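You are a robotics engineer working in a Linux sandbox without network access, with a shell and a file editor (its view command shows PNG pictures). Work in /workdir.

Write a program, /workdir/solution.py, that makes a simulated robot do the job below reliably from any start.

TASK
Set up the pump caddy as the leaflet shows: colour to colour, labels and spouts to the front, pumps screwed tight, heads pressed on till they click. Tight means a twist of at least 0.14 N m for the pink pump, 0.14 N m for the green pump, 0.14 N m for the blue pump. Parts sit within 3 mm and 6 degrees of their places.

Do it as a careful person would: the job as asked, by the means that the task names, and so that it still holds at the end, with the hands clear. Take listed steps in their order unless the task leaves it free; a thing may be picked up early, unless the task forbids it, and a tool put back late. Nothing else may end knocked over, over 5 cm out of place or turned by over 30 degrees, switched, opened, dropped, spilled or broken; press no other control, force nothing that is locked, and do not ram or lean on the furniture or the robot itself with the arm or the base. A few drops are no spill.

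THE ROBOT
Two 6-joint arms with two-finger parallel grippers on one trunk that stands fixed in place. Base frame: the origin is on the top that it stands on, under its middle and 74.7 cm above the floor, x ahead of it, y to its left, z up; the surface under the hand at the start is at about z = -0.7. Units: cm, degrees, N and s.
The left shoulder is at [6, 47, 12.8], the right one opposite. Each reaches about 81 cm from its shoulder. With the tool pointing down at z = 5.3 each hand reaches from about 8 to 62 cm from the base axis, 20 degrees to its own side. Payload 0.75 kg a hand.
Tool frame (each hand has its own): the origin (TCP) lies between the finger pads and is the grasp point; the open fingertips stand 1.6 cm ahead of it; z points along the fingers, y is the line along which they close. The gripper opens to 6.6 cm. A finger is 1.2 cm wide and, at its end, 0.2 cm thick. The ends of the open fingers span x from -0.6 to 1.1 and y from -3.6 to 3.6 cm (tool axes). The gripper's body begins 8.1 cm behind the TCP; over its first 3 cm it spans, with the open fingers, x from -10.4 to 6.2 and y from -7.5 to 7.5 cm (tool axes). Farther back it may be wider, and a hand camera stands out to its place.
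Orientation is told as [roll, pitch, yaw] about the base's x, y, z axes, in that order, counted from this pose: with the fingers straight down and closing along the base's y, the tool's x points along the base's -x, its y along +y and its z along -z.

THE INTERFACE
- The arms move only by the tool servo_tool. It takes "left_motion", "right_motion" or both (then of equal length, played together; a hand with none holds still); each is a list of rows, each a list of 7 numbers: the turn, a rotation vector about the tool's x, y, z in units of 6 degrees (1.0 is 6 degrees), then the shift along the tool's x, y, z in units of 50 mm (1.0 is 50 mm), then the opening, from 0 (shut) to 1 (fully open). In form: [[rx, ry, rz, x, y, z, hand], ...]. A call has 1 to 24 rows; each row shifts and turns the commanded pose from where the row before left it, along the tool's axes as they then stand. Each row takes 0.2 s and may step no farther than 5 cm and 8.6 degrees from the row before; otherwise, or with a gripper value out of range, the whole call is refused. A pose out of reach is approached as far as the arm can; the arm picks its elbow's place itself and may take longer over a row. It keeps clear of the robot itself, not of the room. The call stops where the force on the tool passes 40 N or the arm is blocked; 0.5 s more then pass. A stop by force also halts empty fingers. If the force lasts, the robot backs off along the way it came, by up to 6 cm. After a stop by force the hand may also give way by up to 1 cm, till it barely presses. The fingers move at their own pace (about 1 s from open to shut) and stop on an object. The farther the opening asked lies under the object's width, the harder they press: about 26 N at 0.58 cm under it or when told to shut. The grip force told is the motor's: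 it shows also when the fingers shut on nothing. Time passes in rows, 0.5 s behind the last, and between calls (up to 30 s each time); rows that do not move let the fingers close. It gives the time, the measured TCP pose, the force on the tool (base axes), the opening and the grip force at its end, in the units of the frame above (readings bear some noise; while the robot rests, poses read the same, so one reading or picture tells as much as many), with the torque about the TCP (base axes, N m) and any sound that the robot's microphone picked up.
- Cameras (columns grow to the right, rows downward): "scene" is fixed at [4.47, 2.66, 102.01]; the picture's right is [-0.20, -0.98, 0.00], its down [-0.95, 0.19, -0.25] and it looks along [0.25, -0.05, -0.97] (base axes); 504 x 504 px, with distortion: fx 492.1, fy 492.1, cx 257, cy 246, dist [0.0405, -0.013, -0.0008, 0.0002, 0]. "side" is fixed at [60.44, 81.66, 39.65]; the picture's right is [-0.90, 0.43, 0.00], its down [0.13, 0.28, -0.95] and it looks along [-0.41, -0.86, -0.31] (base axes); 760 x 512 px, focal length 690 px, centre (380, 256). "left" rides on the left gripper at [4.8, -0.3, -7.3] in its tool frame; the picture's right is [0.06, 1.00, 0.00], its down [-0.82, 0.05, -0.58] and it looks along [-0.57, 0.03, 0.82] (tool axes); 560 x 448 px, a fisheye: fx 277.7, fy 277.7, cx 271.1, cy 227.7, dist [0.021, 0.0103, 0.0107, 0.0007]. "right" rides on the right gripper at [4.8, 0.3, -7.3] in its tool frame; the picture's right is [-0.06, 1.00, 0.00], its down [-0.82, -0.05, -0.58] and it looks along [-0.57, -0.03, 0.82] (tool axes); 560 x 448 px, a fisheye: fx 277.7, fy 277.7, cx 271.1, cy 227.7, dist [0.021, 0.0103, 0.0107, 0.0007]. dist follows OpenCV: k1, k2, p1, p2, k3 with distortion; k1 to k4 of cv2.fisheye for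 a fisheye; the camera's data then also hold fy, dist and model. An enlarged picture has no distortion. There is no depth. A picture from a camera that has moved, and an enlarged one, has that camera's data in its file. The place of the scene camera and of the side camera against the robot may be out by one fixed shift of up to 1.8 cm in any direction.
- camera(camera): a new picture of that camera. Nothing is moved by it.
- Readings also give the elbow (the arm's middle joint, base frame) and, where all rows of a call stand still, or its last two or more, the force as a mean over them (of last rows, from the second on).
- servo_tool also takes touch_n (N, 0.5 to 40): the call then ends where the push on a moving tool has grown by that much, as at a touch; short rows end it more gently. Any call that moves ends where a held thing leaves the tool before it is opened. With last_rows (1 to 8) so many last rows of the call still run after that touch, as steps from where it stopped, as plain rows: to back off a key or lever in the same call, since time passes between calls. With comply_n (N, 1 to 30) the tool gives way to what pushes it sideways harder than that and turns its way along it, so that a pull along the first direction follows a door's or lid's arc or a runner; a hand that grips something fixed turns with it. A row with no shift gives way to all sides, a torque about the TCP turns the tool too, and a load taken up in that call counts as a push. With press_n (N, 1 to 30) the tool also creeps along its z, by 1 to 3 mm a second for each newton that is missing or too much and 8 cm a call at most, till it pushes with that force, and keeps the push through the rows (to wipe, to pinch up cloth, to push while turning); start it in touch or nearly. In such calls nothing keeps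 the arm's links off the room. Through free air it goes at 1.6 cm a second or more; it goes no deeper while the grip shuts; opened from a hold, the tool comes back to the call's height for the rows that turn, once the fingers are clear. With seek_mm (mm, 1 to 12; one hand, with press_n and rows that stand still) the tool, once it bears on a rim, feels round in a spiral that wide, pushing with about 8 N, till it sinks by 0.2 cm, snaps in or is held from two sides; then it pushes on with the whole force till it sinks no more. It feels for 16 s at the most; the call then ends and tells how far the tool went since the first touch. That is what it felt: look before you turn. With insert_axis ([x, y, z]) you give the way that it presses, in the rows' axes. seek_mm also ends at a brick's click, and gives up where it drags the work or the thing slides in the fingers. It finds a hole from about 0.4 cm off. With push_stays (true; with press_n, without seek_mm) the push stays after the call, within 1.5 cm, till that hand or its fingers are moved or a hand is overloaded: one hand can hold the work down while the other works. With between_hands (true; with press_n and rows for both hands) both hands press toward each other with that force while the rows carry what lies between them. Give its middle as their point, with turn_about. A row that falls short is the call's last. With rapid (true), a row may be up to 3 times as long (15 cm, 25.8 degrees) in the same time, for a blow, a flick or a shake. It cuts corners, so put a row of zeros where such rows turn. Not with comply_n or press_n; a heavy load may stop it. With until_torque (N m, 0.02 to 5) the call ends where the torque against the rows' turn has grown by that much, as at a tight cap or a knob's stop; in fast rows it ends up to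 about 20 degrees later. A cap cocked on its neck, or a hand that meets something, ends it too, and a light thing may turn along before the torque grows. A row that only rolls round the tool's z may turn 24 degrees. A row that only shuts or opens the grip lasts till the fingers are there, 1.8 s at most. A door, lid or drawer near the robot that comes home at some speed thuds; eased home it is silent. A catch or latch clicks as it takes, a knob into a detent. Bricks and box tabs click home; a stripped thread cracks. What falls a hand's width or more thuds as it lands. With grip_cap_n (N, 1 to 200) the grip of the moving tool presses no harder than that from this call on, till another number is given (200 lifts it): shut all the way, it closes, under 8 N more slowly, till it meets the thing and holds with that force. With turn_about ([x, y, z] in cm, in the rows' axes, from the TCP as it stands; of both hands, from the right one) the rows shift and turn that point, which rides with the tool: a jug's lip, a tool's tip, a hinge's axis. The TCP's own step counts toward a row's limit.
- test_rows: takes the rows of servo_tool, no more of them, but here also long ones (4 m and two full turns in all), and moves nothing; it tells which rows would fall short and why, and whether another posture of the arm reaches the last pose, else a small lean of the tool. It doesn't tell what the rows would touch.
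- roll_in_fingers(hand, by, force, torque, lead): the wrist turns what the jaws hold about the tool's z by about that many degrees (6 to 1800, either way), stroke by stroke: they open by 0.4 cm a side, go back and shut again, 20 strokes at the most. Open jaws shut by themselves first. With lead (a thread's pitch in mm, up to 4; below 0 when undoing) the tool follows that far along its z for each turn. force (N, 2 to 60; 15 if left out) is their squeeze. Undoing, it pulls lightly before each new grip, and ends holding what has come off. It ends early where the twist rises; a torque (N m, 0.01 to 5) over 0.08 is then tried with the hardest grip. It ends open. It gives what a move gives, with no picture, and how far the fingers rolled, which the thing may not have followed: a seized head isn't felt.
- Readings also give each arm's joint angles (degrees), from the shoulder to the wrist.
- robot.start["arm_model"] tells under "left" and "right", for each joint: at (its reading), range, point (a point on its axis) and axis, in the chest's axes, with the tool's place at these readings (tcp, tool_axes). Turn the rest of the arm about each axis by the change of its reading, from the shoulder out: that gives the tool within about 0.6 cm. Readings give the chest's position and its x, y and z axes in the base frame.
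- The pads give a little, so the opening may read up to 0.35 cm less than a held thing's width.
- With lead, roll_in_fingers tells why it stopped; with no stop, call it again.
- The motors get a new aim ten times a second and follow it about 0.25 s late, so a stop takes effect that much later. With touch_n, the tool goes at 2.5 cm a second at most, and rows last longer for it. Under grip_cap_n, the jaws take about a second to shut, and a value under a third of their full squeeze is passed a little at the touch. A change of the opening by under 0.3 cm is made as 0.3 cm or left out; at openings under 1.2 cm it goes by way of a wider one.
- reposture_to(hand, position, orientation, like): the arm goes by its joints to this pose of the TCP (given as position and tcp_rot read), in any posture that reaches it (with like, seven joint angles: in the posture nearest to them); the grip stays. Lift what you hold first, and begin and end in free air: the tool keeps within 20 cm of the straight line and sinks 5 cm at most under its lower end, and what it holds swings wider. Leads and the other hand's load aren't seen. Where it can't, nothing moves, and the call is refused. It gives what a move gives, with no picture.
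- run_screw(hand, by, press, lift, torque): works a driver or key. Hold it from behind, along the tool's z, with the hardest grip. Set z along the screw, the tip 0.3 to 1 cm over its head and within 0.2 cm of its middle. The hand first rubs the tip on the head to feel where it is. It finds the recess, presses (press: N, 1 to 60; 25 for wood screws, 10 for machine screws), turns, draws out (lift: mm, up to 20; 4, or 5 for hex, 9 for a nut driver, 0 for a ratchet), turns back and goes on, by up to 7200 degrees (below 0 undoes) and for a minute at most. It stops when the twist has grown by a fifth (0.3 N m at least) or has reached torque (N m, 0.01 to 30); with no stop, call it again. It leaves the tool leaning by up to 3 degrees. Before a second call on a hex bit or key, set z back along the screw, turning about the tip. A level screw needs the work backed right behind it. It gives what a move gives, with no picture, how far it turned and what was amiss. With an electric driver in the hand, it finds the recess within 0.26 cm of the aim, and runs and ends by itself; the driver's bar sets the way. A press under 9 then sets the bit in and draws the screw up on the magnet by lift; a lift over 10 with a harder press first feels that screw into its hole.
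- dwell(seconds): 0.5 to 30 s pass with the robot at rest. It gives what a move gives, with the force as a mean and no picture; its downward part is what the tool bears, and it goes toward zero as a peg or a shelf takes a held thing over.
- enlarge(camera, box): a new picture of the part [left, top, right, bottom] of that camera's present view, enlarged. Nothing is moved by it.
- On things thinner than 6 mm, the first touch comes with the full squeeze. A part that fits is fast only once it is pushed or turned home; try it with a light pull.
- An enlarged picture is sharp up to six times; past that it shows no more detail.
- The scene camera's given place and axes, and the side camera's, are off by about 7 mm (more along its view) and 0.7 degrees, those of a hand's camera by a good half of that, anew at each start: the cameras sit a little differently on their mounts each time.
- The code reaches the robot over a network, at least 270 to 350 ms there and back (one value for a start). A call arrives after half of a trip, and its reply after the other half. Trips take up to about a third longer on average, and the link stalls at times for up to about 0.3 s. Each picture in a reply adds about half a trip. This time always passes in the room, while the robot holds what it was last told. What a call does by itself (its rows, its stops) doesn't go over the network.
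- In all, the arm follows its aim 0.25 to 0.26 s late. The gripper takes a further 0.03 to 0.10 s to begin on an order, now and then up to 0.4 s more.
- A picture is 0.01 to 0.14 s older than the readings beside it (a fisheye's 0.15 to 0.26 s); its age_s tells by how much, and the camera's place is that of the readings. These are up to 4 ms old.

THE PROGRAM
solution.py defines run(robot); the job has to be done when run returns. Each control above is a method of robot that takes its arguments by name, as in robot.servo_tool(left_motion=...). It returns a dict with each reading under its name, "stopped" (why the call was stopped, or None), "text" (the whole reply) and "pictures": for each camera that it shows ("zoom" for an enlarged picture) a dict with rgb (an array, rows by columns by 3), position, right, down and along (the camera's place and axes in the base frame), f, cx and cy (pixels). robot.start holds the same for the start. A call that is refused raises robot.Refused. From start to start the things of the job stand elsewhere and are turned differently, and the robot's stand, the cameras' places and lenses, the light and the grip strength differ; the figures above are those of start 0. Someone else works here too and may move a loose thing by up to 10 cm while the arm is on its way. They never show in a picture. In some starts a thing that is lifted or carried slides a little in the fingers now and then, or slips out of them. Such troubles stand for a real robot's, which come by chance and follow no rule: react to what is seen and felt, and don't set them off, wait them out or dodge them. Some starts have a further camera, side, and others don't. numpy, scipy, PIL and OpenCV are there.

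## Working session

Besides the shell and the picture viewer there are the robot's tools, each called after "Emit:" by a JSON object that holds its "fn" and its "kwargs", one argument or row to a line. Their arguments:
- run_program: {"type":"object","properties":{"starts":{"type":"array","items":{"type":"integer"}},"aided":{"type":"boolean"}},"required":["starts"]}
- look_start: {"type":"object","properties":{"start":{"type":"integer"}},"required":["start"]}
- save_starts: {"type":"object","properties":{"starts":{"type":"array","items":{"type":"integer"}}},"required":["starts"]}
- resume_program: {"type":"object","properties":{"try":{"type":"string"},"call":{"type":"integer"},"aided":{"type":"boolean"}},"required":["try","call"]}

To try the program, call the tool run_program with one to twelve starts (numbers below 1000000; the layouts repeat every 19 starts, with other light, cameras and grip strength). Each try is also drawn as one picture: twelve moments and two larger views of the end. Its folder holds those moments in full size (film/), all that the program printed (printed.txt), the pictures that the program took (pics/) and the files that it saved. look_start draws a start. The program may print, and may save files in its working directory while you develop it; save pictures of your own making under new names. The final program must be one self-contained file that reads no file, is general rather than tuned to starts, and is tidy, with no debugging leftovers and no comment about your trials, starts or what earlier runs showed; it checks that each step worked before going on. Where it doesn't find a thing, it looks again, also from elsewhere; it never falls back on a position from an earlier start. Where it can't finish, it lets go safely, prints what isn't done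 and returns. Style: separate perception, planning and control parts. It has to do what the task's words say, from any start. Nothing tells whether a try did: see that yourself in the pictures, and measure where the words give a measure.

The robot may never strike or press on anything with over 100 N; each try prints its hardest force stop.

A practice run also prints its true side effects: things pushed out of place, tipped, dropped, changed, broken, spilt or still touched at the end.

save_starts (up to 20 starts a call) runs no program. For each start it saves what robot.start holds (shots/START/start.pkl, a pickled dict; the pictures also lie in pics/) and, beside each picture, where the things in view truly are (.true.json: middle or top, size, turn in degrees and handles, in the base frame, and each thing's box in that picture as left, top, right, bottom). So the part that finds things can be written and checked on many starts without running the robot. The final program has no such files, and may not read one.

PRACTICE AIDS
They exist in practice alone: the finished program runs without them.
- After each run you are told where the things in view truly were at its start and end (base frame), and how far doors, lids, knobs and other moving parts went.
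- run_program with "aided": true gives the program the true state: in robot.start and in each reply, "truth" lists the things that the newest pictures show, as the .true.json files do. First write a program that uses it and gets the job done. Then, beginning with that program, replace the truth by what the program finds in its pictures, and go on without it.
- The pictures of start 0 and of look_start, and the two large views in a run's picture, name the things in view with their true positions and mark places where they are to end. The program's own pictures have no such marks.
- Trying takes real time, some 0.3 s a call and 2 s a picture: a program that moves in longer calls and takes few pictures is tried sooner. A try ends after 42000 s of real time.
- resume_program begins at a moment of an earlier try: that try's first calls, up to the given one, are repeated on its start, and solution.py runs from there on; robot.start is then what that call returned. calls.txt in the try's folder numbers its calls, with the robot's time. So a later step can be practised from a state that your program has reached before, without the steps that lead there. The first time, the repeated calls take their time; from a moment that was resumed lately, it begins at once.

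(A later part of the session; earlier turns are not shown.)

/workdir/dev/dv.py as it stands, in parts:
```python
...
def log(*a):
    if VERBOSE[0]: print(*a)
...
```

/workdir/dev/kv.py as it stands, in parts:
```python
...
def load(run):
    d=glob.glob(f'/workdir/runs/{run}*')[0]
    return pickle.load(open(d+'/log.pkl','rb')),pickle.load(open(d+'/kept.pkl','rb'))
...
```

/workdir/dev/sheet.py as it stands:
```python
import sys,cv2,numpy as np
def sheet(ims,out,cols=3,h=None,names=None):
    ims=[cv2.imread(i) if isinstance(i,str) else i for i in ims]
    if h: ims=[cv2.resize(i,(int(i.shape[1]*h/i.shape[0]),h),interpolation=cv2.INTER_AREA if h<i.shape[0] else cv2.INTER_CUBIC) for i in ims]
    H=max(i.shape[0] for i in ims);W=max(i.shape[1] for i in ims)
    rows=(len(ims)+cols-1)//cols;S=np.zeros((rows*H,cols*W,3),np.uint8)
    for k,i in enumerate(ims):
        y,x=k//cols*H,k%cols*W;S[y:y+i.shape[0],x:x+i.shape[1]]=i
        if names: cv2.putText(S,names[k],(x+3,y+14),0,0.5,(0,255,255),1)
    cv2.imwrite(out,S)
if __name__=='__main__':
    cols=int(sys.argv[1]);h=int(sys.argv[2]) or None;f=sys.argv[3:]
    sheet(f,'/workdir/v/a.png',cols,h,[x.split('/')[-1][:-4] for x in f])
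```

```bash
cd /workdir && ls runs | tail -8 && cat dev/cl.py dev/jl.py dev/kv.py dev/dv.py dev/ed.py && python3 - <<'E'
import pickle
L=pickle.load(open('runs/013_start2/log.pkl','rb'))
print(len(L))
for n,k,o in L[200:202]:
    print(n,{a:b for a,b in o.items() if a not in('pictures','truth')})
print(L[0][2]['arm_model']['right'])
print([ (t['name']) for t in L[0][2]['truth']]); print(L[0][2]['truth'][1])
E
```

```text
010_start4
011_start11
011_start8
012_start13
012_start2
013_start13
013_start2
014_start13
# usage: cl.py RUN a b [side]  -> calls with commanded shift (base axes) and readings
from kv import *
L,K=load(sys.argv[1]); a,b=int(sys.argv[2]),int(sys.argv[3])
last={}
for i,(n,k,o) in enumerate(L[:b+1]):
    side=k.get('hand') or ('left' if 'left_motion' in k else 'right' if 'right_motion' in k else None)
    if side and i>=a:
        T0=last[side]; T=T0.copy()
        for r in k.get(side+'_motion',[]): T=T@pose(rot(np.array(r[:3])*6*DEG),np.array(r[3:6])*5)
        print(i,n[:5],side[0],len(k.get(side+'_motion',[])),{x:v for x,v in k.items() if 'motion' not in x and x!='hand'},'cmd',T[:3,3]-T0[:3,3],'went',np.array(o[side+'_position'])-T0[:3,3],'F',np.array(o[side+'_contact_force']),'t',o['time_s'],'w',o[side+'_width'],(o['stopped'] or '')[:int(sys.argv[4]) if len(sys.argv)>4 else 50],o.get('sound',''))
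    for s in SIDES:
        if s+'_position' in o: last[s]=read_pose(o,s)
# joint-level view: commanded (integrated) vs measured
from kv import *
L,K=load(sys.argv[1]); a,b=int(sys.argv[2]),int(sys.argv[3]); side=sys.argv[4]
kin=Kinematics(L[0][2],side); T=told_tool(L[0][2],side); ql=None
def ik(T):
    q=kin.solve(T)
    for _ in range(2):
        F,J=kin.jacobian(q); q=q+np.linalg.solve(J,twist_between(F,T))
    return q
for i,(n,k,o) in enumerate(L[:b+1]):
    if n=='reposture_to' and k['hand']==side: T=pose(rpy2R(k['orientation']),k['position'])
    elif side+'_motion' in k:
        for r in k[side+'_motion']: T=T@pose(rot(np.array(r[:3])*6*DEG),np.array(r[3:6])*5)
    else: continue
    q=ik(told_tool(o,side))
    if i>=a: print(i,n[:3],len(k.get(side+'_motion',[])),'moved',q-ql,'lag',ik(T)-q,'STOP' if o['stopped'] else '', q.round() if i==a else '')
    ql=q
# usage: kv.py RUN cols height crop(0/1) call[,call..]|name  -> v/a.png
from dv import *
def load(run):
    d=glob.glob(f'/workdir/runs/{run}*')[0]
    return pickle.load(open(d+'/log.pkl','rb')),pickle.load(open(d+'/kept.pkl','rb'))
def pic(L,e):
    data=list(L[e['call']][2]['pictures'].values())[0]; p=Picture(data,e['white']); p.pose=e['pose']; return p
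def overlay(L,es,k=2,crop=False,marks=True):
    p=pic(L,es[-1]); im=cv2.resize(bgr(p),None,fx=k,fy=k,interpolation=cv2.INTER_CUBIC)
    for e in es if marks else ():
        for x,y,m,s in e['marks']: cv2.circle(im,(int((x+.5)*k*16-8),int((y+.5)*k*16-8)),8*k,(0,255,0) if abs(m)<1.3 and s>.25 else (0,0,255) if s>.25 else (255,0,255),-1,cv2.LINE_AA,4)
    m=es[-1]['marks']
    if crop and len(m):
        c=(m[:,:2].min(0)+m[:,:2].max(0))/2*k; r=int((np.ptp(m[:,:2],axis=0).max()/2+15)*k); x,y=c.astype(int)
        im=cv2.copyMakeBorder(im,r,r,r,r,0)[y:y+2*r,x:x+2*r]
    return im
if __name__=='__main__':
    run,cols,h,crop,sel=sys.argv[1:6]; L,K=load(run)
    if sel[0].isdigit(): calls=[int(c) for c in sel.split(',')]
    else: calls=sorted({e['call'] for e in K if sel in e['things'][0][0]})
    ims=[]
    for c in calls:
        es=[e for e in K if e['call']==c]
        ims.append(overlay(L,es,3 if int(crop) else 2,int(crop)) if es else np.ascontiguousarray(list(L[c][2]['pictures'].values())[0]['rgb'][...,::-1]))
    sheet(ims,'/workdir/v/a.png',int(cols),int(h),[str(c) for c in calls])
import glob,pickle,sys,json,time
for _p in sorted(glob.glob('/workdir/src/*.py')): exec(compile(open(_p).read(),_p,'exec'))
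from sheet import sheet
np.set_printoptions(precision=2,suppress=True,linewidth=190,floatmode='fixed',sign=' ')
def rpy2R(rpy): return Rotation.from_euler('xyz',rpy,degrees=True).as_matrix()@FINGERS_DOWN
def read_pose(o,h): return pose(rpy2R(o[h+'_tcp_rot']),o[h+'_position'])
def bgr(p): return np.ascontiguousarray((np.clip(p.rgb*0.9,0,1)*255).astype(np.uint8)[...,::-1])
def draw(p,fit=None,things=(),k=2):
    im=cv2.resize(bgr(p),None,fx=k,fy=k,interpolation=cv2.INTER_CUBIC)
    def dot(u,c): cv2.circle(im,(int((u[0]+.5)*k*16-8),int((u[1]+.5)*k*16-8)),18,c,-1,cv2.LINE_AA,4)
    if fit:
        for thing,points,normals,targets,sure,trust in fit.matches:
            px=p.project(apply(thing.pose,points)); m=fit.misses(thing,points,normals,targets)
            for u,mm,s in zip(px,m,sure): dot(u,(0,255,0) if abs(mm)<1.3 and s>.25 else (0,0,255) if s>.25 else (255,0,255))
    for t in things:
        eye=apply(inverse(t.pose),p.pose[:3,3])
        for line in [s.outline(eye) for s in t.shape.solids]+[m.points for m in t.shape.marks]:
            line=np.vstack([np.linspace(a,b,6) for a,b in zip(line,np.roll(line,-1,0))])
            px=np.clip(p.project(apply(t.pose,line)),-3000,3000); cv2.polylines(im,[((px+.5)*k*16-8).astype(np.int32)],True,(0,255,255),1,cv2.LINE_AA,4)
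    return im
def truth_pose(c,yaw,h): return level_pose(c[0],c[1],c[2]-h,yaw*DEG)
def fmt(tw): return str(tw/np.r_[1,1,1,DEG,DEG,DEG])
VERBOSE=[False]
def log(*a):
    if VERBOSE[0]: print(*a)
def keep_picture(*a): pass
def sub(p,pairs):
    p='/workdir/'+p; s=open(p).read()
    for a,b in pairs:
        assert s.count(a)==1,(p,s.count(a),a)
        s=s.replace(a,b)
    open(p,'w').write(s)
def between(p,a,b,new):
    p='/workdir/'+p; s=open(p).read(); i=s.index(a); j=s.index(b,i+1) if b else len(s)
    open(p,'w').write(s[:i]+new+s[j:])
696
servo_tool {'stopped': None, 'text': "time_s: 384.5\nleft_position: [26.15, 55.88, 27.32]\nleft_tcp_rot: [0.0, 0.4, 0.4]\nleft_contact_force: [6.0, 1.4, 4.0]\nleft_mean force: [6.47, 2.23, 4.11]\nleft_wrist_torque: [0.06, -0.06, -0.01]\nleft_width: 6.4\nleft_grip_force: 0.1\nleft_joint angles: [-23.6, -25.3, 0.0, 106.0, -0.2, 99.7, -23.3]\nleft_elbow: [-0.8, 44.01, 42.51]\nright_position: [31.84, 1.61, 20.86]\nright_tcp_rot: [-3.1, -12.4, 73.0]\nright_contact_force: [7.3, 15.6, 4.7]\nright_mean force: [7.17, 14.56, 4.87]\nright_wrist_torque: [-0.2, 0.09, 0.02]\nright_width: 3.1\nright_grip_force: 32.9\nright_joint angles: [62.3, 32.5, 0.0, 47.1, -0.8, 87.7, -10.4]\nright_elbow: [15.82, -28.3, 34.89]\nright joints allow a turn about the tool's z of: [180.0, -160.0]\nchest position: [0.01, 0.01, 12.8]\nchest axes: [[1.0, 0.0, 0.0], [0.0, 1.0, 0.0], [0.0, 0.0, 1.0]]", 'time_s': 384.5, 'left_position': [26.15, 55.88, 27.32], 'left_tcp_rot': [0.0, 0.4, 0.4], 'left_contact_force': [6.0, 1.4, 4.0], 'left_mean force': [6.47, 2.23, 4.11], 'left_wrist_torque': [0.06, -0.06, -0.01], 'left_width': 6.4, 'left_grip_force': 0.1, 'left_joint angles': [-23.6, -25.3, 0.0, 106.0, -0.2, 99.7, -23.3], 'left_elbow': [-0.8, 44.01, 42.51], 'right_position':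 [31.84, 1.61, 20.86], 'right_tcp_rot': [-3.1, -12.4, 73.0], 'right_contact_force': [7.3, 15.6, 4.7], 'right_mean force': [7.17, 14.56, 4.87], 'right_wrist_torque': [-0.2, 0.09, 0.02], 'right_width': 3.1, 'right_grip_force': 32.9, 'right_joint angles': [62.3, 32.5, 0.0, 47.1, -0.8, 87.7, -10.4], 'right_elbow': [15.82, -28.3, 34.89], "right joints allow a turn about the tool's z of": [180.0, -160.0], 'chest position': [0.01, 0.01, 12.8], 'chest axes': [[1.0, 0.0, 0.0], [0.0, 1.0, 0.0], [0.0, 0.0, 1.0]]}
servo_tool {'stopped': None, 'text': "time_s: 386.8\nleft_position: [26.15, 55.88, 27.32]\nleft_tcp_rot: [0.0, 0.4, 0.4]\nleft_contact_force: [6.8, 1.8, 3.8]\nleft_mean force: [6.06, 2.07, 4.25]\nleft_wrist_torque: [0.09, -0.07, -0.01]\nleft_width: 6.4\nleft_grip_force: 0.1\nleft_joint angles: [-23.6, -25.3, 0.0, 106.0, -0.2, 99.7, -23.3]\nleft_elbow: [-0.8, 44.01, 42.51]\nright_position: [31.75, 1.47, 15.56]\nright_tcp_rot: [-3.1, -12.4, 73.3]\nright_contact_force: [6.8, 12.4, 2.2]\nright_mean force: [6.49, 12.56, 1.9]\nright_wrist_torque: [-0.21, 0.05, -0.03]\nright_width: 3.1\nright_grip_force: 33.2\nright_joint angles: [62.3, 30.8, 0.0, 60.2, -0.8, 76.3, -10.6]\nright_elbow: [15.5, -28.88, 35.52]\nright joints allow a turn about the tool's z of: [180.0, -160.0]\nchest position: [0.01, 0.01, 12.8]\nchest axes: [[1.0, 0.0, 0.0], [0.0, 1.0, 0.0], [0.0, 0.0, 1.0]]", 'time_s': 386.8, 'left_position': [26.15, 55.88, 27.32], 'left_tcp_rot': [0.0, 0.4, 0.4], 'left_contact_force': [6.8, 1.8, 3.8], 'left_mean force': [6.06, 2.07, 4.25], 'left_wrist_torque': [0.09, -0.07, -0.01], 'left_width': 6.4, 'left_grip_force': 0.1, 'left_joint angles': [-23.6, -25.3, 0.0, 106.0, -0.2, 99.7, -23.3], 'left_elbow': [-0.8, 44.01, 42.51], 'right_position': [31.75, 1.47, 15.56], 'right_tcp_rot':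 [-3.1, -12.4, 73.3], 'right_contact_force': [6.8, 12.4, 2.2], 'right_mean force': [6.49, 12.56, 1.9], 'right_wrist_torque': [-0.21, 0.05, -0.03], 'right_width': 3.1, 'right_grip_force': 33.2, 'right_joint angles': [62.3, 30.8, 0.0, 60.2, -0.8, 76.3, -10.6], 'right_elbow': [15.5, -28.88, 35.52], "right joints allow a turn about the tool's z of": [180.0, -160.0], 'chest position': [0.01, 0.01, 12.8], 'chest axes': [[1.0, 0.0, 0.0], [0.0, 1.0, 0.0], [0.0, 0.0, 1.0]]}
{'at': [23.89, 0.61, 0.0, 88.88, -0.05, 91.21, 23.83], 'range': [[-175.0, 175.0], [-104.0, 70.0], [0.0, 0.0], [2.0, 178.0], [-175.0, 175.0], [-105.0, 126.0], [-175.0, 175.0]], 'point': [[6.0, -47.0, -4.8], [6.0, -47.0, 0.0], [6.0, -47.0, 0.0], [11.74, -44.46, 29.94], [30.02, -36.36, 30.12], [39.16, -32.31, 30.2], [39.05, -32.37, 19.73]], 'axis': [[0.0, 0.0, 1.0], [-0.405, 0.9143, 0.0], [0.0, 0.0, 0.0], [-0.405, 0.9143, 0.0], [0.9143, 0.405, 0.0089], [-0.405, 0.9143, -0.0009], [-0.0108, -0.0058, -0.9999]], 'slides': [False, False, False, False, False, False, False], 'tcp': [38.96, -32.43, 10.23], 'tool_axes': [[-1.0, -0.0003, 0.01], [-0.0003, 1.0, -0.0058], [-0.01, -0.0058, -0.9999]]}
['pink shampoo bottle', 'green conditioner bottle', 'blue body wash bottle', 'drip trough', 'pink pump', 'pink pump head', 'green pump', 'green pump head', 'blue pump', 'blue pump head', 'pump caddy', 'caddy work board', 'caddy leaflet', 'orange coupling', 'blue pyjama shorts', 'green coupling']
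{'name': 'green conditioner bottle', 'centre': [20.2, 16.7, 6.0], 'size': [4.9, 4.9, 10.5], 'yaw': 150.0, 'tilt': 0, 'foot_top_z': [0.7, 11.2]}
```

View /workdir/start0/pics/000_scene.png

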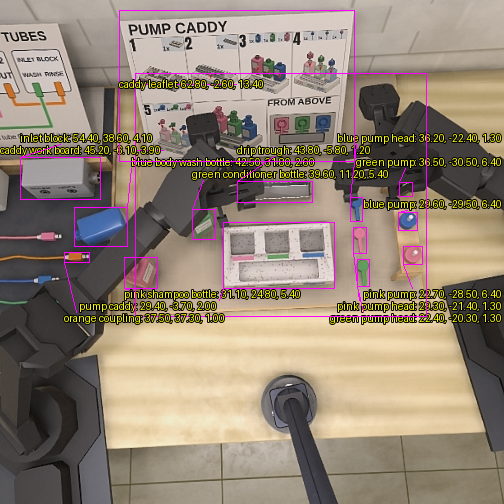

